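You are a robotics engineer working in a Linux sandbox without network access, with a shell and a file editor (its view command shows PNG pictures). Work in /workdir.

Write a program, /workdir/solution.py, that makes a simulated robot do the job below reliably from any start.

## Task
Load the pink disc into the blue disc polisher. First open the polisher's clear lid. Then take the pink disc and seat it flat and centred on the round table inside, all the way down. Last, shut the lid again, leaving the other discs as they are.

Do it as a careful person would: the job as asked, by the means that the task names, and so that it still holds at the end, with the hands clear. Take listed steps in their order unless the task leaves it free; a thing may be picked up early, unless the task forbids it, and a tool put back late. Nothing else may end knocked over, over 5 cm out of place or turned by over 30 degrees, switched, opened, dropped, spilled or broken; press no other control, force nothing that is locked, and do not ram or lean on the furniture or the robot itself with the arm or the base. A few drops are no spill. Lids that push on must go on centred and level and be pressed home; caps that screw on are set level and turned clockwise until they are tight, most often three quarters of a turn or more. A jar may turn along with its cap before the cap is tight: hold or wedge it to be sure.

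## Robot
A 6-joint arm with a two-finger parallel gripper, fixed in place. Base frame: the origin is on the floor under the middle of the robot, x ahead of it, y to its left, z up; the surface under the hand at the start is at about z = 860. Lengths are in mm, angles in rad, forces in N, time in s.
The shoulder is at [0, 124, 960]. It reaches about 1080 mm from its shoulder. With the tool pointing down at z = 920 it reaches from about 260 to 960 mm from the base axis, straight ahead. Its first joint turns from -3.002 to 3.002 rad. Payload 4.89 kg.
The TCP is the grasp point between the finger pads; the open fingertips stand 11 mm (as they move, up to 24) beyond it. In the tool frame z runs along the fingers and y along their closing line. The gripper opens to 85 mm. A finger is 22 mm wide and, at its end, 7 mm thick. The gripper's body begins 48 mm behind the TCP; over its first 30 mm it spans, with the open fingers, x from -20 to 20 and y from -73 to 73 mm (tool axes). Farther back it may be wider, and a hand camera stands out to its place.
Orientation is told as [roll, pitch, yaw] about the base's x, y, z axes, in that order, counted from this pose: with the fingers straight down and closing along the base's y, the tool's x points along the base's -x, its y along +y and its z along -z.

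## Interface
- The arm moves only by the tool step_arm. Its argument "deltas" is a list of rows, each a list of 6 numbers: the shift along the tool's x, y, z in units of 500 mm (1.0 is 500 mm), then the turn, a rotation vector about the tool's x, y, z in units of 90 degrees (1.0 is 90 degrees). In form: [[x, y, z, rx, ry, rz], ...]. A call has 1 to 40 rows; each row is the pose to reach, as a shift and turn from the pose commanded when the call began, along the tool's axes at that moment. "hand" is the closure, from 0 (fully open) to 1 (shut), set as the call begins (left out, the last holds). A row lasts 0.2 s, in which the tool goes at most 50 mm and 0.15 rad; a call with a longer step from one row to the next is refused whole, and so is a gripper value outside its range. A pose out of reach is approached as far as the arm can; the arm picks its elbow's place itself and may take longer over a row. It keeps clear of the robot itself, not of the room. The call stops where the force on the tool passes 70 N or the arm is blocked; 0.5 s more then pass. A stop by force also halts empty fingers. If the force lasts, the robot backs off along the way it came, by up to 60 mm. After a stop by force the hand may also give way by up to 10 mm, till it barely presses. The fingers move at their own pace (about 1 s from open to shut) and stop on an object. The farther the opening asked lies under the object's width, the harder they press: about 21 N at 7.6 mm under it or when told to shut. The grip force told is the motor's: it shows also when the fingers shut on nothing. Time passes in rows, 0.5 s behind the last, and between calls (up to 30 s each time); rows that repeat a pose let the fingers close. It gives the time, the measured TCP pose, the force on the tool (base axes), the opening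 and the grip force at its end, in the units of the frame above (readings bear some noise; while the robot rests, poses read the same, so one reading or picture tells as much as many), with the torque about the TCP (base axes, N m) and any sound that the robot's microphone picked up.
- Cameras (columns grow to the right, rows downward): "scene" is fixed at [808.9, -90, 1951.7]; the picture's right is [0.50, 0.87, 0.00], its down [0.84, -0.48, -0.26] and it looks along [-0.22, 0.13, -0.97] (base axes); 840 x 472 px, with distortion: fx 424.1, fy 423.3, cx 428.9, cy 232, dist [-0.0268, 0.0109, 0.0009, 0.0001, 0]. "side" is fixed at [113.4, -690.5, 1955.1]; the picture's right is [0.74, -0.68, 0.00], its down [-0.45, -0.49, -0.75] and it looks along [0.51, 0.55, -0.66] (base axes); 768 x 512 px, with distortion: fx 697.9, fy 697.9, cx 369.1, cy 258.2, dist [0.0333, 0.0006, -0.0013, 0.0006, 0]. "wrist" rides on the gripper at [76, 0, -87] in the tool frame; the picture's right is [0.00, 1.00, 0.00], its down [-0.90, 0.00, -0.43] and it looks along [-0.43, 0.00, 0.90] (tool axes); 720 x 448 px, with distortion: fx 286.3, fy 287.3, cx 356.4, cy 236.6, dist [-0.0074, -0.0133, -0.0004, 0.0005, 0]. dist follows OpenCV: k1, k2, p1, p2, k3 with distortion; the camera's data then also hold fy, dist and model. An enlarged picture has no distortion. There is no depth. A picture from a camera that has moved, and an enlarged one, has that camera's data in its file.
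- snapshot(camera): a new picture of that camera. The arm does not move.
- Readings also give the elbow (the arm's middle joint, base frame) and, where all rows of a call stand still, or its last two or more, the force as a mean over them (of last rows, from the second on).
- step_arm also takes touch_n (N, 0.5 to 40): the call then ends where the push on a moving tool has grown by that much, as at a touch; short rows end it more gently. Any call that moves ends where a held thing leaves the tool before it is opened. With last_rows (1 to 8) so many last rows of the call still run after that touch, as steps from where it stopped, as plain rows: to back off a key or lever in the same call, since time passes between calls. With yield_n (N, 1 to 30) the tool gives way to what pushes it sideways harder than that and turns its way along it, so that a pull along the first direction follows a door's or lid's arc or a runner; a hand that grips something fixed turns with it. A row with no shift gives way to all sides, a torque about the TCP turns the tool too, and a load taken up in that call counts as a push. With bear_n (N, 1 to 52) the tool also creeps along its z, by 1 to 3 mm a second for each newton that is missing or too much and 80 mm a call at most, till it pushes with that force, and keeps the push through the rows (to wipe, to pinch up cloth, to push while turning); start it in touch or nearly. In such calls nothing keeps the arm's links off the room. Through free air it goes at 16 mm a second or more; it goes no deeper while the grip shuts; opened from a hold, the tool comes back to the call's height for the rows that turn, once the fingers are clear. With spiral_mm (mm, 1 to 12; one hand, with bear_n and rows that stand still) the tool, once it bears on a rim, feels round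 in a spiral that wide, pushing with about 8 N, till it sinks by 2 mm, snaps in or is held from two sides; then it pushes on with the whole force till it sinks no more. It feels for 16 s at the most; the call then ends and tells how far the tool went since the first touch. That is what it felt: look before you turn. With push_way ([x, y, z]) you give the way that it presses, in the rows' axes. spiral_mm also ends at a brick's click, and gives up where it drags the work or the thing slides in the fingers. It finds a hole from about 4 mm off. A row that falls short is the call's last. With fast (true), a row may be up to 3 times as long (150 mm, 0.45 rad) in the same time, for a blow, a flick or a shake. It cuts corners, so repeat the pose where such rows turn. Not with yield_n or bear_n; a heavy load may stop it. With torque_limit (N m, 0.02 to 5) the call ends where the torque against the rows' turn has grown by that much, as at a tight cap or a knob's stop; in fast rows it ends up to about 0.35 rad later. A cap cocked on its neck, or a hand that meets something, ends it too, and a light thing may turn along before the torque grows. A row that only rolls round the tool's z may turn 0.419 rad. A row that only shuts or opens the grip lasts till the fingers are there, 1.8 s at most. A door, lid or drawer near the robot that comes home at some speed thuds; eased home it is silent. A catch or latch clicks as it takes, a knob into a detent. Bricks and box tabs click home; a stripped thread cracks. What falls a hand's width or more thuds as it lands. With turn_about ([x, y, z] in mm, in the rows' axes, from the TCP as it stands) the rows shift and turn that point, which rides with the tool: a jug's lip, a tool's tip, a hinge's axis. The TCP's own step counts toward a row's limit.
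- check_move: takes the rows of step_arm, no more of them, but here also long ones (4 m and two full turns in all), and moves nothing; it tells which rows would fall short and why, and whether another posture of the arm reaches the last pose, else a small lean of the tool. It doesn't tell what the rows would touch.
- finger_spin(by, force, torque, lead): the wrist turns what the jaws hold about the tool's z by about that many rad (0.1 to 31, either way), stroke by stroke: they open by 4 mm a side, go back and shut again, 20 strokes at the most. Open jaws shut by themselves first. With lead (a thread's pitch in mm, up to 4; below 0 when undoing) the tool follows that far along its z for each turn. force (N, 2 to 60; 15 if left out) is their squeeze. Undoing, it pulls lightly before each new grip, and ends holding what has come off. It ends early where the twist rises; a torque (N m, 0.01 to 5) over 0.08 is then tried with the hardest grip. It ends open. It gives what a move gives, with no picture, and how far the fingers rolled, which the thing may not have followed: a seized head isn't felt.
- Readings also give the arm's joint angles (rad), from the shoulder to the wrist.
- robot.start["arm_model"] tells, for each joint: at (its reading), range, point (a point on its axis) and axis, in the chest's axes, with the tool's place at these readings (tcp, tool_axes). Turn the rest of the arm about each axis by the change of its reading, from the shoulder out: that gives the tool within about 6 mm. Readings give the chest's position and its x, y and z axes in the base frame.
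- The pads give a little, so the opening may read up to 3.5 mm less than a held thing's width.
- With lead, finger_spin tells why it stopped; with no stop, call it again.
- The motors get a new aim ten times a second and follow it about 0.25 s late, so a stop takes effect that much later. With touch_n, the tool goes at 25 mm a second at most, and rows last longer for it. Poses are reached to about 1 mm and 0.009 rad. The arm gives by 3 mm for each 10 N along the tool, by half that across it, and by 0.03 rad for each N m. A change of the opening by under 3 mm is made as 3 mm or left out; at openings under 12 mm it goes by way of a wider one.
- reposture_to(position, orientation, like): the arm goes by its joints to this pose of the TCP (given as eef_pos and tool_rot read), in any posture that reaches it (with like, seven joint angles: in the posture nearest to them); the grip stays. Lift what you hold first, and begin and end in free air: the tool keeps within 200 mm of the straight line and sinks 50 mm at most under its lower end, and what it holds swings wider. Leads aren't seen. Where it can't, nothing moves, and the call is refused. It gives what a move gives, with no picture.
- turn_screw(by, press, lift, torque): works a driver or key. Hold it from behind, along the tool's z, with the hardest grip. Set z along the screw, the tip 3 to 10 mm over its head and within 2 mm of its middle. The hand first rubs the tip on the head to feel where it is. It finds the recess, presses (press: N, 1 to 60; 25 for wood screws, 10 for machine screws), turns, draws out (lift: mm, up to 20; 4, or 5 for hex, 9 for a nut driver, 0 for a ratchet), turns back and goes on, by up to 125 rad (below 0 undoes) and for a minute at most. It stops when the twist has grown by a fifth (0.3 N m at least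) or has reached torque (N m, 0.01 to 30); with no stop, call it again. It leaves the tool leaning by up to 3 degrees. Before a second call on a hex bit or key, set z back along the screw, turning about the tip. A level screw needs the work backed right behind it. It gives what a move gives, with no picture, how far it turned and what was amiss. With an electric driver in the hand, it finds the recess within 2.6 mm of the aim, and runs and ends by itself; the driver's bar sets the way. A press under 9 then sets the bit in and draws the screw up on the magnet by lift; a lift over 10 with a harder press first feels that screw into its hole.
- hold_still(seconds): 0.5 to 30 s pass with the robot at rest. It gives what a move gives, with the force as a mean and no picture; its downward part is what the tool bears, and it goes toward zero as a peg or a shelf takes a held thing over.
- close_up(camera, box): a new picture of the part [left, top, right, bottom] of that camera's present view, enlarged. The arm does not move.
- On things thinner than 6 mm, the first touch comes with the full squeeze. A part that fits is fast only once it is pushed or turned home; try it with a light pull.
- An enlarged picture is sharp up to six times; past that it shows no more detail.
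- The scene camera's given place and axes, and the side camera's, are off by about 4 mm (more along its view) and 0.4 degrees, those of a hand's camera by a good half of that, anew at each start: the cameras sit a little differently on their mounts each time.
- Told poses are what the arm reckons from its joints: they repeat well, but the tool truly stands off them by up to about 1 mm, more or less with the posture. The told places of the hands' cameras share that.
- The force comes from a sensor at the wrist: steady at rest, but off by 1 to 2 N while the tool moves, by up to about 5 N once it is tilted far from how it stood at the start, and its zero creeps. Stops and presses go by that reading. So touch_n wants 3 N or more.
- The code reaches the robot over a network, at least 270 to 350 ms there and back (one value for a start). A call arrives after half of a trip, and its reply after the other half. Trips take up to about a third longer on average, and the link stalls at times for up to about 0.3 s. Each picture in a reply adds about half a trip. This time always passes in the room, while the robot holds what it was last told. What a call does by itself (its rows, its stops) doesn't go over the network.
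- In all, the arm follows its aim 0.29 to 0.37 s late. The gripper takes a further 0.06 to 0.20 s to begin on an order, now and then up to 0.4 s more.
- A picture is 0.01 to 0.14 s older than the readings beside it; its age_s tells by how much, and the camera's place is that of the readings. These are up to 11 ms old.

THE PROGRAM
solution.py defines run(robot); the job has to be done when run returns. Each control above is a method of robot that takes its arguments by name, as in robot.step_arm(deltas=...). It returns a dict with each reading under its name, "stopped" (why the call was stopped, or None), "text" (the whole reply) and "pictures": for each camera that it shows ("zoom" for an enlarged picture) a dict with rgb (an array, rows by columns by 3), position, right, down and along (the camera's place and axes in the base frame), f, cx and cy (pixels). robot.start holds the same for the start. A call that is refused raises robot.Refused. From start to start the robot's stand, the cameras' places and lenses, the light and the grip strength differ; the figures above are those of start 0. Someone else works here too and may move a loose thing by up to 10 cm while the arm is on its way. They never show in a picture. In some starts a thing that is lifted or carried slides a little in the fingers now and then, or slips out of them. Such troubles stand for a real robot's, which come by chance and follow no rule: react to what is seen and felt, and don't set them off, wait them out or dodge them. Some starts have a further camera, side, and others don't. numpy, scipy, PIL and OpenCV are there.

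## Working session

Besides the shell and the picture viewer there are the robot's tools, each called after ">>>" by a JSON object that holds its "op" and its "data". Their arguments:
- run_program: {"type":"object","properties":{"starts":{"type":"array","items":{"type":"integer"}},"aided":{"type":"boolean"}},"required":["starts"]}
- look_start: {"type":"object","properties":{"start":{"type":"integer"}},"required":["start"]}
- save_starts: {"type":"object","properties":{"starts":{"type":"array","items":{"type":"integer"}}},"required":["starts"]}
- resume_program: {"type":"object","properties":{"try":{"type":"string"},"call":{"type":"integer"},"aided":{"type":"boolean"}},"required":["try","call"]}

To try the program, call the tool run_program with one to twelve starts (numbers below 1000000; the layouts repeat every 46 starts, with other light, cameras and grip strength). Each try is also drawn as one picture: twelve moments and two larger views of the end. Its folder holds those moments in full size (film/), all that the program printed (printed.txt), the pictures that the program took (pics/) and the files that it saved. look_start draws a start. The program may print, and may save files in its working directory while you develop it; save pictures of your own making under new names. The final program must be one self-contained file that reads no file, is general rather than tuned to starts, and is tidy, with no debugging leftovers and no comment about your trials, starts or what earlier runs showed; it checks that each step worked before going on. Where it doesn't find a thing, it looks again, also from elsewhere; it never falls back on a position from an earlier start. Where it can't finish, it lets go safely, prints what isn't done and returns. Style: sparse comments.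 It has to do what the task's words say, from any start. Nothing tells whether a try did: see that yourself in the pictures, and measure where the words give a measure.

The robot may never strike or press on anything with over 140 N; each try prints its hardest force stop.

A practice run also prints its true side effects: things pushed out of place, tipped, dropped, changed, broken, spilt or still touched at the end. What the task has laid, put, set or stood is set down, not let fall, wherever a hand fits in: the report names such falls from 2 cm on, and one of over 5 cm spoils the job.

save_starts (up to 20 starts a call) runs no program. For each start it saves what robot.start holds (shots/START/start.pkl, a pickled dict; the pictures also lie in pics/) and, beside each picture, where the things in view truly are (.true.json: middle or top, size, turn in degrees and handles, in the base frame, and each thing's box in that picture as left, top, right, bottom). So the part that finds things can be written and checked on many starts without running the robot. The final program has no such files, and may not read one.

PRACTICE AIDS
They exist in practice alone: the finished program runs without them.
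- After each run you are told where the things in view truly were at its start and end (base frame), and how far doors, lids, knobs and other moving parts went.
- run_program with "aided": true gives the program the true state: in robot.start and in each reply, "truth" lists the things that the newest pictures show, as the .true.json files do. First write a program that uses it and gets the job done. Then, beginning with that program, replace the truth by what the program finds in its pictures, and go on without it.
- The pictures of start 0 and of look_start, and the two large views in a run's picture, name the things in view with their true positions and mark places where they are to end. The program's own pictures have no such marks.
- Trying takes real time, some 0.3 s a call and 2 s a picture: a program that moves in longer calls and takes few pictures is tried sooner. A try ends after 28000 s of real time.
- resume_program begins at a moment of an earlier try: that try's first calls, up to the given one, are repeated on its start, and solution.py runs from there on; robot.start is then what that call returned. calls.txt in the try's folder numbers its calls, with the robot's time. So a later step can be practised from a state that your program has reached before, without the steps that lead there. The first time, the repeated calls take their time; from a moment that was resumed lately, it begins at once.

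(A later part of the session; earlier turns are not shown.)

```bash
cd /workdir; cat dev/main.py
```

```text
"""Open the disc polisher, lay the pink disc on its table and shut the lid."""
import cv2
import numpy as np
from scipy.optimize import least_squares
from scipy.spatial.transform import Rotation

UP = np.array([0.0, 0.0, 1.0])
TOOL_DOWN = np.diag([-1.0, 1.0, -1.0])
CAMERA_OUT = 76.0

BENCH_Z = 860.0
TRAVEL_Z, TRAVEL_REACH = BENCH_Z + 300, 820.0

# The polisher; places are (towards its back, up) from the middle of the table's top.
BODY_LENGTH, BODY_WIDTH, BODY_MIDDLE = 230.0, 190.0, -20.0
TABLE_Z, TABLE_RADIUS, RECESS_HALF = BENCH_Z + 57, 62.0, 68.0
HINGE, BAR = (79.0, 20.0), (-64.0, 49.0)
KEY_Z, KEY_BEARING = TABLE_Z + 24, 155.2
LID_OPEN = 97.0

DISC_RADIUS, LABEL_RADIUS, DISC_THICKNESS = 60.0, 58.8, 2.0
SLOT_FLOOR_Z, RACK_TOP_Z = BENCH_Z + 6, BENCH_Z + 40
# A disc's foot and lean: in a slot, upright on the rack, or against either neighbour.
RESTS = ((SLOT_FLOOR_Z, 0.0), (RACK_TOP_Z, 0.0), (RACK_TOP_Z - 4, 0.52), (RACK_TOP_Z - 4, -0.52))
DEEP_GRIP, RIM_GRIP = 42.0, 68.0
LIFT_Z = RACK_TOP_Z + 226
CENTRED, TOLERATED = 2.0, 3.5


class Trouble(Exception):
    """A step did not work."""


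# ---------------------------------------------------------------- geometry

def unit(v):
    return np.asarray(v, float) / np.linalg.norm(v)


def level(v):
    return unit([v[0], v[1], 0.0])


def tilted(start, towards, degrees):
    return start * np.cos(np.radians(degrees)) + towards * np.sin(np.radians(degrees))


def tool_axes(fingers, camera_side):
    z = unit(fingers)
    x = unit(camera_side - z * (camera_side @ z))
    return np.column_stack([x, np.cross(z, x), z])


def fingertip(opening):
    """How far the fingertips stand beyond the TCP at this opening."""
    return np.sqrt(57.15 ** 2 - (opening / 2 - 5.3) ** 2) - 32.9


def has_tipped(normal):
    return abs(normal[2]) > 0.2


def along_disc(normal, lean):
    """Tool axes in a standing disc's plane, with the fingers leaning sideways."""
    side = np.cross(UP, level(normal))
    down = np.cross(side, normal) if has_tipped(normal) else -UP
    return tool_axes(tilted(down, side, lean), side)


def close_views(centre, normal, lean):
    axes = along_disc(normal, lean)
    return [(centre + axes @ [-20, ahead, -above], axes) for ahead, above in ((110, 150), (35, 118))]


def yaw_and_lean(axes):
    turn = Rotation.from_matrix(axes @ TOOL_DOWN)
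    q = turn.as_quat(canonical=True)
    yaw = 2 * np.arctan2(q[2], q[3])
    return yaw, (Rotation.from_rotvec(-yaw * UP) * turn).as_rotvec()


def between(start, end, mm):
    """Poses up to end, in steps that fit a row; the yaw never passes the wrist's stop."""
    (yaw0, lean0), (yaw1, lean1) = yaw_and_lean(start[1]), yaw_and_lean(end[1])
    angle = np.hypot(yaw1 - yaw0, np.linalg.norm(lean1 - lean0))
    count = max(1, int(np.ceil(max(np.linalg.norm(end[0] - start[0]) / mm, angle / 0.12))))
    for k in np.arange(1, count + 1) / count:
        turn = (Rotation.from_rotvec((yaw0 + k * (yaw1 - yaw0)) * UP)
                * Rotation.from_rotvec(lean0 + k * (lean1 - lean0)))
        yield start[0] + k * (end[0] - start[0]), turn.as_matrix() @ TOOL_DOWN


# ---------------------------------------------------------------- arm

class Arm:
    def __init__(self, robot):
        self.robot = robot
        self.camera_error = np.zeros(3)
        self.read(robot.start)
        self.aim = self.pos, self.axes

    def read(self, reply):
        self.pos = np.array(reply["eef_pos"], float)
        self.axes = Rotation.from_euler("xyz", reply["tool_rot"]).as_matrix() @ TOOL_DOWN
        self.opening = reply["grip_width"]

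    def deltas(self, rows):
        pos, axes = self.aim
        return [[*map(float, axes.T @ (p - pos) / 500),
                 *map(float, Rotation.from_matrix(axes.T @ a).as_rotvec() / (np.pi / 2))]
                for p, a in rows]

    def rows(self, path, mm):
        rows = [self.aim]
        for pose in path:
            rows += between(rows[-1], pose, mm)
        return rows[1:]

    def attempt(self, *path, mm=35.0, opening=None, touch=None, bearing=False):
        """Follow the poses; False if the arm was stopped or fell short."""
        options = {}
        if opening is not None:
            options["hand"] = float(np.clip(1 - opening / 85, 0, 1))
        if touch is not None:
            options["touch_n"] = touch
        rows = self.rows(path, mm)
        batch = 20 if touch is None else 40
        for i in range(0, len(rows), batch):
            part = rows[i:i + batch]
            reply = self.robot.step_arm(deltas=self.deltas(part), **options)
            self.read(reply)
            pos, axes = part[-1]
            if reply["stopped"] or np.linalg.norm(self.pos - pos) > 7:
                self.aim = self.pos, self.axes
                return False
            if not bearing:
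                # Moves are relative, so draw the reckoned aim towards the readings.
                gap = Rotation.from_matrix(self.axes @ axes.T).as_rotvec()
                pos, axes = (pos + self.pos) / 2, Rotation.from_rotvec(gap / 2).as_matrix() @ axes
            self.aim = pos, axes
        return True

    def move(self, *path, **options):
        if not self.attempt(*path, **options):
            raise Trouble("the arm was stopped on its way")

    def grip(self, opening, bearing=False):
        self.attempt(self.aim, opening=opening, bearing=bearing)

    def travel(self, pos, axes, opening=None):
        """Go to a pose by way of a height that clears the bench's things."""
        here, now = self.aim
        height = max(TRAVEL_Z, pos[2])
        path = [(np.r_[pos[:2], height], axes), (pos, axes)]
        if here[2] < TRAVEL_Z - 10:
            drawn_in = here[:2] * min(1, TRAVEL_REACH / np.linalg.norm(here[:2]))
            path.insert(0, (np.r_[drawn_in, TRAVEL_Z], now))
        self.move(*path, opening=opening)

    def reaches(self, *path):
        reply = self.robot.check_move(deltas=self.deltas(path))
        return "every row is in reach" in reply["text"]

    def picture(self, camera="wrist"):
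        pic = dict(self.robot.snapshot(camera=camera)["pictures"][camera])
        if camera == "wrist":
            pic["tool"] = self.axes
            pic["position"] = pic["position"] + self.axes @ self.camera_error
        return pic


# ---------------------------------------------------------------- vision

def lens(pic):
    matrix = np.array([[pic["f"], 0, pic["cx"]], [0, pic.get("fy", pic["f"]), pic["cy"]], [0, 0, 1]])
    dist = pic.get("dist")
    return matrix, np.zeros(5) if dist is None else np.asarray(dist, float)


def camera_axes(pic):
    return np.column_stack([pic["right"], pic["down"], pic["along"]])


def project(pic, points):
    """Pixels of these points; those far out of view come out negative."""
    matrix, (k1, k2, p1, p2, k3) = lens(pic)
    local = (points - pic["position"]) @ camera_axes(pic)
    seen = local[..., 2] > 0.5 * np.linalg.norm(local, axis=-1)
    depth = np.where(seen, local[..., 2], np.inf)
    x, y = local[..., 0] / depth, local[..., 1] / depth
    r = x * x + y * y
    gain = 1 + r * (k1 + r * (k2 + r * k3))
    x, y = (x * gain + 2 * p1 * x * y + p2 * (r + 2 * x * x),
            y * gain + p1 * (r + 2 * y * y) + 2 * p2 * x * y)
    pixels = np.stack([x, y], -1) * matrix.diagonal()[:2] + matrix[:2, 2]
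    return np.where(seen[..., None], pixels, -9)


def undistort(pic, pixels):
    return cv2.undistortPoints(np.asarray(pixels, float).reshape(-1, 1, 2), *lens(pic))[:, 0]


def at_height(pic, pixel, z):
    ray = camera_axes(pic) @ np.r_[undistort(pic, pixel)[0], 1]
    return pic["position"] + ray * (z - pic["position"][2]) / min(ray[2], -1e-3)


def colour_mask(pic, colour):
    r, g, b = np.moveaxis(cv2.GaussianBlur(np.asarray(pic["rgb"], np.float32), (0, 0), 0.7), 2, 0)
    if colour == "blue":
        mask = (b > 1.2 * r + 3) & (b > 1.1 * g)
    elif colour == "green":
        mask = (g > 1.2 * r + 5) & (g > 1.15 * b + 5)
    elif colour == "yellow":
        mask = (g - b > 0.22 * r + 4) & (g > 0.68 * r) & (r > 0.8 * g)
    else:
        mask = (r - g > 0.2 * r + 8) & (b - g > -0.05 * r) & (r > 1.12 * b)
    return mask.astype(np.uint8)


def blobs(mask, least):
    """The pixels of each connected patch, largest first."""
    count, labels, stats, _ = cv2.connectedComponentsWithStats(mask)
    order = 1 + np.argsort(-stats[1:, cv2.CC_STAT_AREA])
    return [np.argwhere(labels == i)[:, ::-1] for i in order[:8] if stats[i, cv2.CC_STAT_AREA] >= least]


def plan_view(pic, colour, middle, half, step):
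    """A colour's mask mapped onto a level square, and that square's points."""
    span = np.arange(-half, half + step / 2, step)
    x, y = np.meshgrid(span, span)
    points = middle + np.stack([x, y, 0 * x], -1)
    pixels = project(pic, points).astype(np.float32)
    mask = colour_mask(pic, colour).astype(np.float32)
    return cv2.remap(mask, pixels[..., 0], pixels[..., 1], cv2.INTER_LINEAR), points


def spot_polisher(pic):
    """The rough middle and backward direction of the blue case, or None."""
    view, points = plan_view(pic, "blue", np.array([300, 0, TABLE_Z + 8]), 800, 5)
    x, y = np.meshgrid(np.arange(-190, 191, 5.0), np.arange(-190, 191, 5.0))
    best, found = 0.4, None
    for yaw in np.radians(np.arange(0, 360, 6)):
        along, across = x * np.cos(yaw) + y * np.sin(yaw), y * np.cos(yaw) - x * np.sin(yaw)
        outside = np.maximum(abs(along) - BODY_LENGTH / 2, abs(across) - BODY_WIDTH / 2)
        deck = (outside < 0) & (np.maximum(abs(along + BODY_MIDDLE), abs(across)) > RECESS_HALF + 10)
        around = (outside > 10) & (outside < 45)
        kernel = (deck / deck.sum() - 0.7 * around / around.sum()).astype(np.float32)
        score = cv2.filter2D(view, -1, kernel, borderType=cv2.BORDER_CONSTANT)
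        peak = np.unravel_index(score.argmax(), score.shape)
        if score[peak] > best:
            best, found = score[peak], (points[peak], np.array([np.cos(yaw), np.sin(yaw), 0]))
    return found


def measure_polisher(pic, near):
    """Middle and backward direction of the case from above; the green key marks its front."""
    middle, half = np.r_[near[:2], TABLE_Z + 8], 220
    view, _ = plan_view(pic, "blue", middle, half, 1)
    case = blobs(cv2.morphologyEx((view > 0.5).astype(np.uint8), cv2.MORPH_OPEN, np.ones((3, 3))), 5000)
    if not case:
        return None
    corners = cv2.boxPoints(cv2.minAreaRect(case[0].astype(np.float32))) - half
    short, long = sorted([corners[1] - corners[0], corners[2] - corners[1]], key=np.linalg.norm)
    if abs(np.linalg.norm(long) - BODY_LENGTH) > 18 or abs(np.linalg.norm(short) - BODY_WIDTH) > 18:
        return None
    centre, back = np.r_[corners.mean(0), 0], level(long)
    view, _ = plan_view(pic, "green", middle, half, 1)
    for patch in blobs((view > 0.5).astype(np.uint8), 100):
        key = np.r_[patch.mean(0) - half, 0] - centre
        if 70 < abs(key @ back) < 112 and 30 < abs(np.cross(key, back)[2]) < 75:
            return middle + centre, -np.sign(key @ back) * back
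    return None


def outline(pic, pixels):
    """A patch's outline, as the camera's place and the normals of planes that touch it."""
    hull = cv2.convexHull(pixels.astype(np.int32))[:, 0]
    angles = np.linspace(0, 2 * np.pi, 60, endpoint=False)
    ways = np.column_stack([np.cos(angles), np.sin(angles)])
    reach = undistort(pic, hull) @ ways.T
    ends = hull[reach.argmax(0)]
    inside = ((ends > 1) & (ends < np.array(pic["rgb"].shape[1::-1]) - 2)).all(1)
    normals = np.column_stack([ways, -reach.max(0)])[inside] @ camera_axes(pic).T
    return pic["position"], normals / np.linalg.norm(normals, axis=1, keepdims=True)


def overhang(view, centre, normal, radius):
    """How far a circle sticks out through each plane of an outline."""
    eye, planes = view
    return planes @ (centre - eye) + radius * np.sqrt(np.maximum(1 - (planes @ normal) ** 2, 1e-9))


def fit_standing(views, near, normal):
    """Centre, label normal and fit quality of a partly hidden disc, in the likeliest of its rests."""
    def pose(p):
        return p[:3], tilted(np.array([np.cos(p[3]), np.sin(p[3]), 0]), UP, np.degrees(p[4]))

    def misses(p):
        return np.concatenate([overhang(view, *pose(p), LABEL_RADIUS) for view in views])

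    def residuals(p, scale, foot, lean):
        miss = misses(p)
        # Where the disc is hidden it sticks out of its outline, which must cost little.
        miss = np.where(miss > 0, scale * np.tanh(miss / scale), miss / np.sqrt(1 + abs(miss) / 2))
        return np.r_[miss, (p[2] - DISC_RADIUS * np.cos(p[4]) - foot) / 2, (p[3] - yaw) * 2, (p[4] - lean) * 10]

    yaw, fits = np.arctan2(normal[1], normal[0]), []
    for foot, lean in RESTS:
        fit = np.r_[near[:2], foot + DISC_RADIUS * np.cos(lean), yaw, lean]
        for scale in (8, 3, 1.2):
            fit = least_squares(residuals, fit, args=(scale, foot, lean), x_scale=[1, 1, 1, 0.02, 0.02]).x
        centre, face = pose(fit)
        faces_us = all(face @ (eye - centre) > 0 for eye, _ in views)
        quality = faces_us * np.mean(abs(misses(fit)) < 1.5)
        fits.append((centre, face, quality if foot == SLOT_FLOOR_Z else 0.9 * quality))
    return max(fits, key=lambda fit: fit[2])


def fit_lying(view, centre, radius):
    """Centre of a circle that lies flat at the height of the given one, else None."""
    fit = least_squares(lambda p: overhang(view, p, UP, radius), centre, loss="soft_l1", f_scale=0.5)
    if np.median(abs(fit.fun)) > 1 or abs(fit.x[2] - centre[2]) > 7:
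        return None
    eye = view[0]
    return eye + (fit.x - eye) * (centre[2] - eye[2]) / (fit.x[2] - eye[2])


def patch_near(pic, colour, centre, radius, least=150, gap=1):
    """The largest patch of a colour within the image of a ball, or None."""
    eye = centre - pic["position"]
    right = unit(np.cross(eye, pic["down"]))
    down = unit(np.cross(eye, right))
    rim = np.array([centre + radius * tilted(right, down, a) for a in range(0, 360, 15)])
    pixels = project(pic, rim)
    pixels = pixels[(pixels != -9).any(1)]
    if len(pixels) < 3:
        return None
    mask = colour_mask(pic, colour)
    mask &= cv2.fillConvexPoly(np.zeros_like(mask), cv2.convexHull(pixels.astype(np.int32)), 1)
    mask = cv2.morphologyEx(mask, cv2.MORPH_OPEN, np.ones((3, 3)))
    found = blobs(cv2.morphologyEx(mask, cv2.MORPH_CLOSE, np.ones((1, gap))), least)
    return found[0] if found else None


# ---------------------------------------------------------------- the job

class Job:
    def __init__(self, robot):
        self.robot = robot
        self.arm = Arm(robot)
        self.table = self.back = self.left = None
        self.lid_angle = 0.0
        self.slot = self.grasp = None
        self.disc_taken = False

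    # ---- finding the polisher

    def place_polisher(self, table, back):
        self.table, self.back = np.r_[table[:2], TABLE_Z], level(back)
        self.left = np.cross(UP, self.back)

    def overviews(self):
        yield from self.robot.start["pictures"].values()
< truncated lines 366-420 >
...       self.place_polisher(fit.x, self.back)
        arm.camera_error = arm.camera_error + fit.x[2:]

    def look_inside(self, colour, opening=None):
        """The middle of the table or of the disc lying flat on it, else None.

        If that is farther off than the recess allows, the polisher has been moved."""
        radius, height = (TABLE_RADIUS, 0) if colour == "yellow" else (LABEL_RADIUS, DISC_THICKNESS)
        guess = self.table
        for _ in range(3):
            self.arm.move((guess + 217 * UP, tool_axes(-UP, self.left - self.back)), opening=opening)
            pic = self.arm.picture()
            patch = patch_near(pic, colour, guess, 170, least=1500, gap=11)
            if patch is None:
                return None
            seen = at_height(pic, patch.mean(0), TABLE_Z)
            if np.linalg.norm(seen - guess) < 20:
                break
            guess = seen
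        centre = fit_lying(outline(pic, patch), seen + height * UP, radius)
        if centre is None:
            return None
        centre[2] = TABLE_Z
        if np.linalg.norm(centre - self.table) > 12:
            key = patch_near(pic, "green", centre, 160, least=60)
            if key is None:
                raise Trouble("the polisher has been moved")
            spoke = level(at_height(pic, key.mean(0), KEY_Z) - centre)
            self.place_polisher(centre, tilted(spoke, np.cross(spoke, UP), KEY_BEARING))
        return centre

    # ---- the lid

    def at_bar(self, angle, away=0.0):
        """The hand on the lid's bar, which rolls in the pads. Its sideways lean saves reach."""
        swing = Rotation.from_rotvec(np.radians(angle) * self.left)
        bar = (self.table + HINGE[0] * self.back + HINGE[1] * UP
               + swing.apply((BAR[0] - HINGE[0]) * self.back + (BAR[1] - HINGE[1]) * UP))
        fingers = tilted(tilted(self.back, -UP, 55 + 0.37 * angle), -self.left, 28)
        return bar - (14 + away) * fingers, tool_axes(fingers, self.left)

    def before_lid(self):
        pos, axes = self.at_bar(self.lid_angle, 45)
        return np.r_[(pos - 130 * self.back)[:2], max(pos[2], TRAVEL_Z - 40)], axes

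    def angle_in_hand(self):
        spoke = self.arm.pos + 14 * self.arm.axes[:, 2] - self.table - HINGE[0] * self.back - HINGE[1] * UP
        shut = np.arctan2(BAR[1] - HINGE[1], HINGE[0] - BAR[0])
        return max(np.degrees(np.arctan2(spoke[2], -spoke @ self.back) - shut), 0)

    def has_bar(self):
        return 5 < self.arm.opening < 11.5

    def leave_bar(self, angle):
        self.arm.grip(21, bearing=True)
        self.arm.move(self.at_bar(angle, 45), mm=10)

    def take_bar(self):
        arm = self.arm
        arm.move(self.before_lid(), self.at_bar(self.lid_angle, 45), opening=21)
        for angle in self.lid_angle + np.array([0, 3, -4, -8] if self.lid_angle > 8 else [0]):
            arm.move(self.at_bar(angle, 40))
            if arm.attempt(self.at_bar(angle), mm=5, touch=6):
                arm.grip(4, bearing=True)
                if self.has_bar():
                    self.lid_angle = angle
                    return
            self.leave_bar(angle)
        arm.move(self.before_lid())
        raise Trouble("the lid's handle could not be gripped")

    def turn_lid(self, end, tolerance):
        arm = self.arm
        self.take_bar()
        angles = np.linspace(self.lid_angle, max(end, 3), int(abs(end - self.lid_angle) / 3) + 2)[1:]
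        if arm.attempt(*map(self.at_bar, angles), bearing=True) and end == 0:
            arm.attempt(self.at_bar(0), self.at_bar(-1), mm=1.5, touch=6, bearing=True)
        held, self.lid_angle = self.has_bar(), self.angle_in_hand()
        self.leave_bar(self.lid_angle)
        arm.move(self.before_lid())
        if not held or abs(self.lid_angle - end) > tolerance:
            raise Trouble("the lid did not follow the hand")

    def open_lid(self):
        if self.lid_angle < 5:
            self.find_polisher()
        if self.lid_angle < LID_OPEN - 6:
            self.turn_lid(LID_OPEN, 6)
        self.measure_table()

    def shut_lid(self):
        if self.lid_angle > LID_OPEN - 6 and self.look_inside("pink") is None:
            raise Trouble("the pink disc is no longer seen on the table")
        self.turn_lid(0, 2)

    # ---- taking the disc

    def search_disc(self):
        """Rough poses of pink discs, seen from the bench's front."""
        for across, ahead, lower, pitch in ((-220, -300, 0, 10), (-220, -330, 80, 45), (-50, -380, 0, 10),
                                            (-380, -380, 0, 10), (150, -280, 0, 10)):
            pose = (np.r_[(self.table + across * self.left + ahead * self.back)[:2], TRAVEL_Z - lower],
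                    tool_axes(tilted(-UP, self.back, pitch), -self.back))
            if not self.arm.reaches(pose):
                continue
            self.arm.travel(*pose, opening=24)
            pic = self.arm.picture()
            for patch in blobs(colour_mask(pic, "pink"), 400):
                near = at_height(pic, patch.mean(0), RACK_TOP_Z + 60)
                if np.linalg.norm(near[:2]) > 1100:
                    continue
                centre, normal, quality = fit_standing([outline(pic, patch)], near, -self.back)
                if quality > 0.3 and np.linalg.norm(centre - near) < 110:
                    yield centre, normal

    def grasp_lean(self, centre, normal):
        """The least sideways lean of the fingers that brings the disc within reach, or None."""
        away = np.sign(np.cross(UP, normal) @ centre)
        for lean in away * np.array([0, 15, 30]):
            axes = along_disc(normal, lean)
            pos = centre - DEEP_GRIP * axes[:, 2]
            lifted = np.r_[pos[:2], LIFT_Z - 10], along_disc(level(normal), lean)
            if self.arm.reaches(*close_views(centre, normal, lean), (pos, axes), lifted):
                return lean
        return None

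    def locate_disc(self, centre, normal):
        """The disc's pose from two close views, the last just before the grasp; None if unsure."""
        for _ in range(4):
            lean = self.grasp_lean(centre, normal)
            if lean is None:
                return None
            views, guess = [], centre
            for view in range(2):
                self.arm.move(close_views(centre, normal, lean)[view])
                pic = self.arm.picture()
                patch = patch_near(pic, "pink", centre, 150)
                if patch is None:
                    return None
                views.append(outline(pic, patch))
                centre, normal, quality = fit_standing(views, centre, normal)
                if quality < 0.2 or np.linalg.norm(centre - guess) > 15:
                    break
            else:
                if quality > 0.35:
                    return centre - normal * DISC_THICKNESS / 2, normal, lean
        return None

    def holds_disc(self):
        return 0.5 < self.arm.opening < 5

    def grip_disc(self, centre, normal, lean, depth):
        arm, axes = self.arm, along_disc(normal, lean)
        pos = centre - depth * axes[:, 2]
        clear = pos - (117 - depth) * along_disc(normal, 0)[:, 2], axes
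        arm.move(clear, opening=24)
        if arm.attempt((pos, axes), mm=5, touch=4):
            arm.grip(0)
            if self.holds_disc():
                self.grasp = pos, axes
                return True
        arm.grip(24)
        arm.move(clear, mm=15)
        return False

    def set_down(self, pos, axes):
        """Lower the held disc till it stands, and let go."""
        arm = self.arm
        arm.attempt((pos - 3 * UP, axes), mm=3, touch=4)
        arm.grip(24)
        arm.attempt((arm.pos + 70 * UP, axes), mm=15)

    def stand_disc_up(self, centre, normal, lean):
        """A disc that leans on its neighbour offers only its rim: put it back into its slot."""
        arm = self.arm
        if self.slot is None or not self.grip_disc(centre, normal, lean, RIM_GRIP):
            return
        axes = along_disc(level(normal), lean)
        pos = self.slot - RIM_GRIP * axes[:, 2]
        arm.attempt((arm.pos + 15 * UP, arm.axes), (pos + 50 * UP, axes), mm=8)
        self.set_down(pos, axes)

    def pull_disc(self, centre, normal, lean):
        """Grip the disc deep by its faces, which stands it upright in its slot, and draw it out."""
        arm = self.arm
        centre = centre + level(normal) * normal[2] * 35
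        if centre[2] < RACK_TOP_Z + 45:
            self.slot = centre
        if not self.grip_disc(centre, normal, lean, DEEP_GRIP):
            return False
        pos, axes = self.grasp
        lifted = (arm.attempt((pos + 50 * UP, axes), mm=12) and self.holds_disc()
                  and arm.attempt((np.r_[pos[:2], LIFT_Z], axes), mm=25))
        if self.holds_disc():
            if not lifted:
                raise Trouble("the pink disc could not be drawn out")
            return True
        arm.grip(24)
        arm.attempt((np.r_[pos[:2], max(arm.pos[2], pos[2] + 75)], axes), mm=15)
        return False

    def take_disc(self):
        for centre, normal in self.search_disc():
            found = self.locate_disc(centre, normal)
            if found is None:
                continue
            if has_tipped(found[1]):
                self.stand_disc_up(*found)
                return False
            return self.pull_disc(*found)
        raise Trouble("the pink disc was not found")

    # ---- laying the disc in

    def lay_disc(self):
        """Stand the disc on the table, tip it, and let it down on the lower finger.

        The hand cannot lie level in the recess, but one finger fits into a corner of it."""
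        arm = self.arm
        table = self.look_inside("yellow")
        if table is None:
            raise Trouble("the table is not in sight")
        self.place_polisher(table, self.back)
        inward = unit(self.back + self.left)
        side = np.cross(UP, inward)

        def fingers(pitch):
            return tilted(inward, -UP, pitch)

        def by_rim(forward, height, pitch, length):
            rim = self.table + forward * inward + height * UP
            return rim - length * fingers(pitch), tool_axes(fingers(pitch), side)

        def by_finger(forward, height, pitch, opening):
            axes = tool_axes(fingers(pitch), side)
            tip = self.table + forward * inward + height * UP
            return tip - fingertip(opening) * axes[:, 2] + opening / 2 * axes[:, 1], axes

        # The disc may have slid in the fingers: the touch tells how far it stands out.
        longest = 2 * DISC_RADIUS + fingertip(0)
        arm.move(by_rim(10, 4, 90, longest))
        if arm.attempt(by_rim(10, -15, 90, DEEP_GRIP + DISC_RADIUS), mm=2, touch=4) or not self.holds_disc():
            raise Trouble("the pink disc was not felt on the table")
        length = arm.pos[2] - TABLE_Z

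        landing, pitch = 55.5, 45.0
        tipping = [by_rim(10 + (landing - 10) * k, 3, 90 + (pitch - 90) * k, length)
                   for k in np.linspace(0, 1, 11)]
        arm.attempt(*tipping, by_rim(landing, 1.2, pitch, length))
        arm.grip(8)

        def under_rim(slope, pitch, overlap, opening):
            tip = (np.array([landing, 0]) + 2 * DISC_RADIUS * tilted(np.array([-1, 0]), np.array([0, 1]), slope)
                   + overlap * tilted(np.array([1, 0]), np.array([0, -1]), pitch))
            return by_finger(*tip, pitch, opening)

        overlap = min(14.0, longest - length)
        arm.move(under_rim(pitch - 2, pitch, overlap, 8), mm=5)
        arm.grip(32)
        arm.move(under_rim(25, 47, overlap, 32), under_rim(15, 50, overlap, 32),
                 by_finger(-57, 9, 58, 32), by_finger(-60.5, 3.5, 72, 32), mm=4)
        arm.move(by_finger(-66, 3.5, 72, 32), mm=2)
        arm.move(by_finger(-72, 30, 72, 32), by_rim(0, 0, 90, 125))

    def disc_offset(self):
        """How far the disc lies from the table's middle; None unless it lies flat on it."""
        centre = self.look_inside("pink", opening=32)
        return None if centre is None else centre - self.table

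    def nudge_disc(self, offset):
        """From the nearest corner, push the disc's rim in until the finger meets the table's."""
        arm = self.arm
        corners = [unit(a * self.back + b * self.left) for a in (1, -1) for b in (1, -1)]
        corner = max(corners, key=lambda c: c @ offset)
        side = np.cross(UP, corner)
        axes = tool_axes(tilted(-UP, corner, 25), -side * np.sign(side @ self.back))
        inner_edge = fingertip(0) * axes[:, 2] - 7 * tilted(corner, UP, 25)

        def at(radius, height):
            return self.table + radius * corner + height * UP - inner_edge, axes

        start = min(DISC_RADIUS + offset @ corner + 5.5, 70.5)
        arm.move(at(30, 90), at(start, 25), opening=0)
        if arm.attempt(at(start, -3), mm=3, touch=4):
            arm.attempt(at(TABLE_RADIUS - 1, -3), mm=0.7, touch=4.5)
            arm.move((arm.pos + 2 * corner, axes))
        arm.move((arm.pos + 30 * UP, axes), at(30, 90))

    def load_disc(self):
        offset = self.disc_offset() if self.disc_taken else None
        if offset is None:
            if not any(self.take_disc() for _ in range(6)):
                raise Trouble("the pink disc could not be taken")
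            self.disc_taken = True
            self.lay_disc()
            offset = self.disc_offset()
        for _ in range(4):
            if offset is None or np.linalg.norm(offset) < CENTRED:
                break
            self.nudge_disc(offset)
            offset = self.disc_offset()
        if offset is None:
            raise Trouble("the pink disc does not lie flat on the table")
        if np.linalg.norm(offset) > TOLERATED:
            raise Trouble("the pink disc lies off the table's middle")

    def let_go(self):
        """Put a held disc back where it came from, open the hand and draw it clear."""
        arm = self.arm
        if self.grasp is not None and self.holds_disc():
            pos, axes = self.grasp
            arm.attempt((np.r_[arm.pos[:2], LIFT_Z], arm.axes), (np.r_[pos[:2], LIFT_Z], axes), (pos + 90 * UP, axes))
            self.set_down(pos, axes)
        arm.grip(max(arm.opening, 24))
        if arm.pos[2] < TRAVEL_Z - 60:
            arm.attempt((arm.pos - 45 * arm.axes[:, 2], arm.axes), mm=10)
            arm.attempt((np.r_[arm.pos[:2], max(arm.pos[2], TRAVEL_Z - 60)], arm.axes))


def run(robot):
    job = Job(robot)
    steps = [("open the lid", job.open_lid), ("seat the pink disc", job.load_disc), ("shut the lid", job.shut_lid)]
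    for index, (_, step) in enumerate(steps):
        for _ in range(3):
            try:
                step()
                break
            except (Trouble, robot.Refused) as trouble:
                reason = str(trouble)
                job.let_go()
        else:
            print(f"Not done: {', '.join(name for name, _ in steps[index:])} ({reason}).")
            return
```

```bash
cd /workdir; cat dev/hook.py dev/hook_drop.py; ls runs | tail -20
```

```text
# ---- development hook
import builtins as _b, inspect as _i, pickle as _pk
np.set_printoptions(precision=1, suppress=True, linewidth=200)
def _log(*a):
    with open('log.txt','a') as f: _b.print(*a,file=f)
class _Proxy:
    def __init__(s,r): s.r=r; s.start=r.start; s.Refused=r.Refused; s.n=0
    def __getattr__(s,name):
        def call(**kw):
            rep=getattr(s.r,name)(**kw); s.n+=1
            who=[f.function for f in _i.stack()[1:6] if f.function not in('attempt','move','grip','travel','picture','reaches','wrapped')][0]
            if name=='step_arm':
                _log(s.n,who,rep['t'],np.array(rep['eef_pos']),'f',np.array(rep['force']),'w',rep['grip_width'],'q6',rep['joint angles'][-1],(rep['stopped'] or '')[:70],[l for l in rep['text'].split('\n') if 'sound' in l or 'hear' in l or 'short' in l] or '')
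            elif name=='check_move':
                if 'every row' not in rep['text']: _log(s.n,who,rep['text'][:300])
            elif 'truth' in rep and rep['truth']:
                _log(s.n,who,'truth',[(t['centre'],t.get('tilt'),t.get('yaw')) for t in rep['truth'] if t['name']=='disc'][:1],[t['now'] for t in rep['truth'] if t['name']=='disc polisher lid'])
            return rep
        return call
def _wrap(f,name,extra=None):
    def wrapped(*a,**k):
        r=f(*a,**k); _log('   >>',name,r,extra(a[0]) if extra else ''); return r
    return wrapped
fit_standing=_wrap(fit_standing,'fit_standing'); measure_polisher=_wrap(measure_polisher,'measure_polisher')
Job.measure_table=_wrap(Job.measure_table,'measure_table',lambda j:(j.table,j.arm.camera_error))
Job.view_polisher=_wrap(Job.view_polisher,'view_polisher',lambda j:(j.table,np.degrees(np.arctan2(j.back[1],j.back[0])) if j.back is not None else 0))
for _n in ('disc_offset','pull_disc','lay_disc','take_bar','look_inside','let_go','grasp_lean','stand_disc_up'): setattr(Job,_n,_wrap(getattr(Job,_n),_n))
for _n in ('turn_lid',): setattr(Job,_n,_wrap(getattr(Job,_n),_n,lambda j:j.lid_angle))
_ti=Trouble.__init__
def _tinit(s,*a): _ti(s,*a); _log('   !! Trouble',*a)
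Trouble.__init__=_tinit
fit_lying=_wrap(fit_lying,'fit_lying')
_run=run
def run(robot): _run(_Proxy(robot))

# ---- experiment: the first lift lets the disc go above its slot, a little to one side
_pull=Job.pull_disc; _n=[0]
def _dropping(self,centre,normal,lean):
    _n[0]+=1
    if _n[0]>1: return _pull(self,centre,normal,lean)
    arm=self.arm; centre=centre+level(normal)*normal[2]*35; self.slot=centre
    self.grip_disc(centre,normal,lean,DEEP_GRIP); pos,axes=self.grasp
    rs=np.random.RandomState(int(abs(centre[0])*1000)%100000); h=rs.uniform(60,100); off=rs.choice([-1,1])*rs.uniform(2,3.2)
    arm.move((pos+40*UP,axes),(pos+h*UP+off*self.back,axes),mm=12); arm.grip(8); arm.move((pos+140*UP,axes),mm=15)
    _log('DROP',h,off); return False
Job.pull_disc=_dropping
016_start23
016_start24
016_start25
016_start26
016_start27
016_start28
016_start29
017_start11
017_start14
017_start19
017_start24
017_start26
017_start28
018_start19
019_start30
019_start31
019_start32
019_start33
019_start34
019_start35
```

```bash
cd /workdir; sed -n 360,425p dev/main.py
```

```text
        self.table, self.back = np.r_[table[:2], TABLE_Z], level(back)
        self.left = np.cross(UP, self.back)

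    def overviews(self):
        yield from self.robot.start["pictures"].values()
        for bearing in (0, 45, -45, 90, -90):
            out = tilted(np.array([1.0, 0, 0]), np.array([0, 1.0, 0]), bearing)
            self.arm.travel(500 * out + UP * (TRAVEL_Z + 130), tool_axes(-UP, -out), opening=85)
            yield self.arm.picture("scene")
            yield self.arm.picture()

    def view_polisher(self, middle, back):
        """Look from opposite sides; the mean of two views is free of the hand camera's error."""
        centred = False
        for turn in (-1, 1, -1, 1, -1):
            side = turn * np.cross(UP, back)
            pose = np.r_[middle[:2], TRAVEL_Z] - 36 * side, tool_axes(-UP, side)
            if not self.arm.reaches(pose):
                return False
            self.arm.travel(*pose, opening=85)
            found = measure_polisher(self.arm.picture(), middle)
            if found is None:
                return False
            shift = np.linalg.norm((found[0] - middle)[:2])
            if centred and shift < 18:
                back = unit(back + found[1])
                self.place_polisher((middle + found[0]) / 2 - BODY_MIDDLE * back, back)
                return True
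            (middle, back), centred = found, shift < 30
        return False

    def find_polisher(self):
        for pic in self.overviews():
            rough = spot_polisher(pic)
            if rough is not None and self.view_polisher(*rough):
                return
        raise Trouble("the polisher was not found")

    def measure_table(self):
        """Views from opposite sides give the table's middle and the hand camera's own error."""
        arm, looks = self.arm, []
        for side in (self.left, -self.left):
            axes = tool_axes(-UP, side)
            clear = self.table - 60 * self.back + 190 * UP, axes
            arm.move(clear, (self.table + 125 * UP - (CAMERA_OUT - 30) * side, axes))
            pic = arm.picture()
            arm.move(clear)
            patch = patch_near(pic, "yellow", self.table, 110, least=3000)
            if patch is None:
                raise Trouble("the table is not in sight")
            looks.append((pic["tool"], *outline(pic, patch)))

        def residuals(p):
            return np.concatenate([overhang((eye + axes @ p[2:], planes), np.r_[p[:2], TABLE_Z], UP, TABLE_RADIUS)
                                   for axes, eye, planes in looks])

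        fit = least_squares(residuals, np.r_[self.table[:2], 0, 0, 0], loss="soft_l1", f_scale=0.5)
        if np.median(abs(fit.fun)) > 1.2 or np.linalg.norm(fit.x[2:]) > 14:
            raise Trouble("the table could not be measured")
        self.place_polisher(fit.x, self.back)
        arm.camera_error = arm.camera_error + fit.x[2:]

    def look_inside(self, colour, opening=None):
        """The middle of the table or of the disc lying flat on it, else None.

        If that is farther off than the recess allows, the polisher has been moved."""
```

```bash
cd /workdir; cut -c1-260 runs/019_start33/log.txt | tail -n +25
```

```text
22 measure_table 49.7 [ 752.1  153.1 1041.9] f [-0.1 -0.2  0. ] w 21.2 q6 -2.328  
23 measure_table truth [([868.0, -193.0, 926.0], 93, -45.0)] [96.2]
24 measure_table 51.7 [ 742.2   76.6 1107.1] f [-0.3  0.6 -0.2] w 21.2 q6 -2.44  
   >> measure_table None (array([784.2, 119.9, 917. ]), array([2.4, 1.5, 0.1]))
26 search_disc 56.4 [ 728.  -247.8 1159.7] f [0.  0.3 0.1] w 24.4 q6 -1.388  
27 search_disc truth [([868.0, -193.0, 926.0], 93, -45.0)] [96.2]
   >> fit_standing (array([ 869.1, -193.1,  924.4]), array([-0.7, -0.7, -0.1]), np.float64(0.8333333333333334)) 
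28 grasp_lean would fall short: row 4 (row 4: joint 3 at its end (1 is at the shoulder); short by 10.0 mm and 0.0 rad; no clear posture reaches the last pose from here; it does with the tool turned by [0.0, -0.262, 0.0] rad about the base axes)
   >> grasp_lean 15.0 
30 locate_disc 61.5 [ 750.2 -229.5 1064.2] f [ 0.3 -0.7 -0.7] w 24.4 q6 -2.845  
31 locate_disc truth [([868.0, -193.0, 926.0], 93, -45.0)] [96.2]
   >> fit_standing (array([ 868.1, -193.3,  922.4]), array([-0.7, -0.7, -0. ]), np.float64(0.9)) 
32 locate_disc 63.6 [ 808.4 -182.3 1030.8] f [ 0.6 -0.7 -0.3] w 24.4 q6 -2.745  
33 locate_disc truth [([868.0, -193.0, 926.0], 93, -45.0)] [96.2]
   >> fit_standing (array([ 868.2, -193.2,  921.2]), array([-0.7, -0.7, -0. ]), np.float64(0.8666666666666667)) 
34 grip_disc 65.5 [ 861.7 -184.2 1037.2] f [ 0.5  0.  -0.6] w 24.4 q6 -2.721  
35 grip_disc 69.9 [ 862.8 -183.9  963.7] f [ 0.4 -0.4  0. ] w 24.4 q6 -2.721 stopped in row 16: the force on the tool changed by as much as was ask 
36 grip_disc 71.0 [ 862.8 -183.9  963.7] f [ 0.3 -0.4 -0.1] w 24.4 q6 -2.721  
37 grip_disc 73.1 [ 862.4 -183.6 1036.8] f [ 0.5 -0.2 -0.6] w 24.4 q6 -2.714  
```

```bash
cd /workdir; cut -c1-260 runs/019_start31/log.txt | tail -n +25
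```

```text
   >> turn_lid None 96.67042646173822
22 measure_table 45.0 [ 746.4   90.  1041.6] f [-0.9  0.   0.1] w 21.1 q6 0.723  
23 measure_table truth [([797.0, -193.0, 926.0], 93, -45.0)] [96.6]
24 measure_table 47.1 [ 670.7   79.7 1106.9] f [ 0.   0.  -0.9] w 21.1 q6 0.696  
25 measure_table 52.1 [ 672.    79.7 1106.8] f [-0.2 -0.3  0. ] w 21.1 q6 -1.628  
26 measure_table 55.1 [ 682.2  155.  1040.9] f [-0.2  0.1  0.1] w 21.1 q6 -2.323  
27 measure_table truth [([797.0, -193.0, 926.0], 93, -45.0)] [96.6]
28 measure_table 57.3 [ 671.5   79.7 1107.4] f [-0.3  0.1 -0.5] w 21.1 q6 -2.443  
   >> measure_table None (array([714. , 121.6, 917. ]), array([-1.1,  0.6,  1.3]))
30 search_disc 62.1 [ 657.5 -246.4 1160.4] f [-0.1 -0.9 -0.1] w 23.9 q6 -1.452  
31 search_disc truth [([797.0, -193.0, 926.0], 93, -45.0)] [96.6]
   >> fit_standing (array([ 797.8, -191. ,  924.5]), array([-0.7, -0.7, -0. ]), np.float64(0.8333333333333334)) 
   >> grasp_lean 0.0 
33 locate_disc 66.9 [ 705.5 -253.8 1074.6] f [-0.4  0.2 -0.1] w 23.9 q6 -2.92  
34 locate_disc truth [([797.0, -193.0, 926.0], 93, -45.0)] [96.6]
   >> fit_standing (array([ 796.9, -191.6,  925.3]), array([-0.7, -0.7, -0. ]), np.float64(0.9)) 
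35 locate_disc 69.1 [ 757.6 -201.9 1042.9] f [-0.1  0.2 -0.2] w 23.9 q6 -2.817  
36 locate_disc truth [([797.0, -193.0, 926.0], 93, -45.0)] [96.6]
   >> fit_standing (array([ 796.8, -191.1,  924.2]), array([-0.7, -0.7, -0. ]), np.float64(0.9416666666666667)) 
37 grip_disc 71.2 [ 798.6 -189.3 1041.1] f [-0.7  0.  -0.3] w 23.9 q6 -2.786  
38 grip_disc 75.2 [ 798.3 -190.2  965.9] f [-0.2  0.3 -0.2] w 23.9 q6 -2.786  
39 grip_disc 77.1 [ 798.3 -190.1  966. ] f [-0.2  0.4 -0.1] w 1.6 q6 -2.786  
40 _dropping 79.5 [ 797.2 -191.  1041.4] f [-0.2  0.2 -0.5] w 1.6 q6 -2.787  
41 _dropping 81.3 [ 797.3 -191.  1041.3] f [ 0.1  0.1 -0.4] w 8.1 q6 -2.787  
42 _dropping 83.2 [ 797.9 -189.  1106.7] f [-0.2  0.2 -0.4] w 8.1 q6 -2.791  
DROP 74.58598730029671 -2.1391738895953107
44 search_disc 88.0 [ 657.9 -246.  1160. ] f [ 0.2 -1.  -0.1] w 23.9 q6 -1.452  
45 search_disc truth [([825.0, -176.0, 946.0], 59, -50.0)] [96.6]
   >> fit_standing (array([ 817.1, -179.8,  952.4]), array([-0.7, -0.6,  0.4]), np.float64(0.6900000000000001)) 
   >> grasp_lean 0.0 
47 locate_disc 92.8 [ 773.1 -193.3 1133.3] f [0.3 1.6 0.2] w 23.9 q6 -2.621  
48 locate_disc truth [([825.0, -176.0, 946.0], 59, -50.0)] [96.6]
   >> fit_standing (array([ 824.8, -176.3,  948. ]), array([-0.6, -0.6,  0.5]), np.float64(0.9)) 
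49 locate_disc 94.9 [ 811.5 -157.6 1088.3] f [ 0.4  2.2 -0.5] w 23.9 q6 -2.539  ['out of reach, approached as far as the arm can: row 3 (row 3: joint 3 at its end (1 is at the shoulder); short by 35.0 mm and 0.052 rad)']
   !! Trouble the arm was stopped on its way
50 let_go 96.1 [ 811.2 -157.9 1088.2] f [ 0.3  2.  -0.8] w 23.9 q6 -2.539  
51 let_go 97.3 [ 811.5 -156.7 1090.5] f [ 0.2  1.9 -0.4] w 23.9 q6 -2.539  ['out of reach, approached as far as the arm can: row 1 (row 1: joint 3 at its end (1 is at the shoulder); short by 7.0 mm and 0.0 rad)']
52 let_go 98.5 [ 810.1 -156.6 1094.7] f [-0.1  1.9 -0.1] w 23.9 q6 -2.541  ['out of reach, approached as far as the arm can: row 1 (row 1: joint 3 at its end (1 is at the shoulder); short by 5.0 mm and 0.0 rad)']
   >> let_go None 
54 search_disc 100.0 [ 808.1 -156.2 1104.3] f [ 0.8  2.  -0.3] w 23.9 q6 -2.541  ['out of reach, approached as far as the arm can: row 1 (row 1: joint 3 at its end (1 is at the shoulder); short by 22.0 mm and 0.0 rad)']
   !! Trouble the arm was stopped on its way
55 let_go 101.2 [ 808.1 -156.1 1104.4] f [ 0.3  1.8 -0.5] w 23.9 q6 -2.541  
   >> let_go None 
57 search_disc 102.8 [ 804.5 -156.7 1112.3] f [ 0.5  1.9 -0.2] w 23.9 q6 -2.545  ['out of reach, approached as far as the arm can: row 1 (row 1: joint 3 at its end (1 is at the shoulder); short by 20.0 mm and 0.0 rad)']
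   !! Trouble the arm was stopped on its way
58 let_go 103.9 [ 804.5 -156.6 1112.1] f [ 0.3  1.7 -0.5] w 23.9 q6 -2.545  
   >> let_go None 
```

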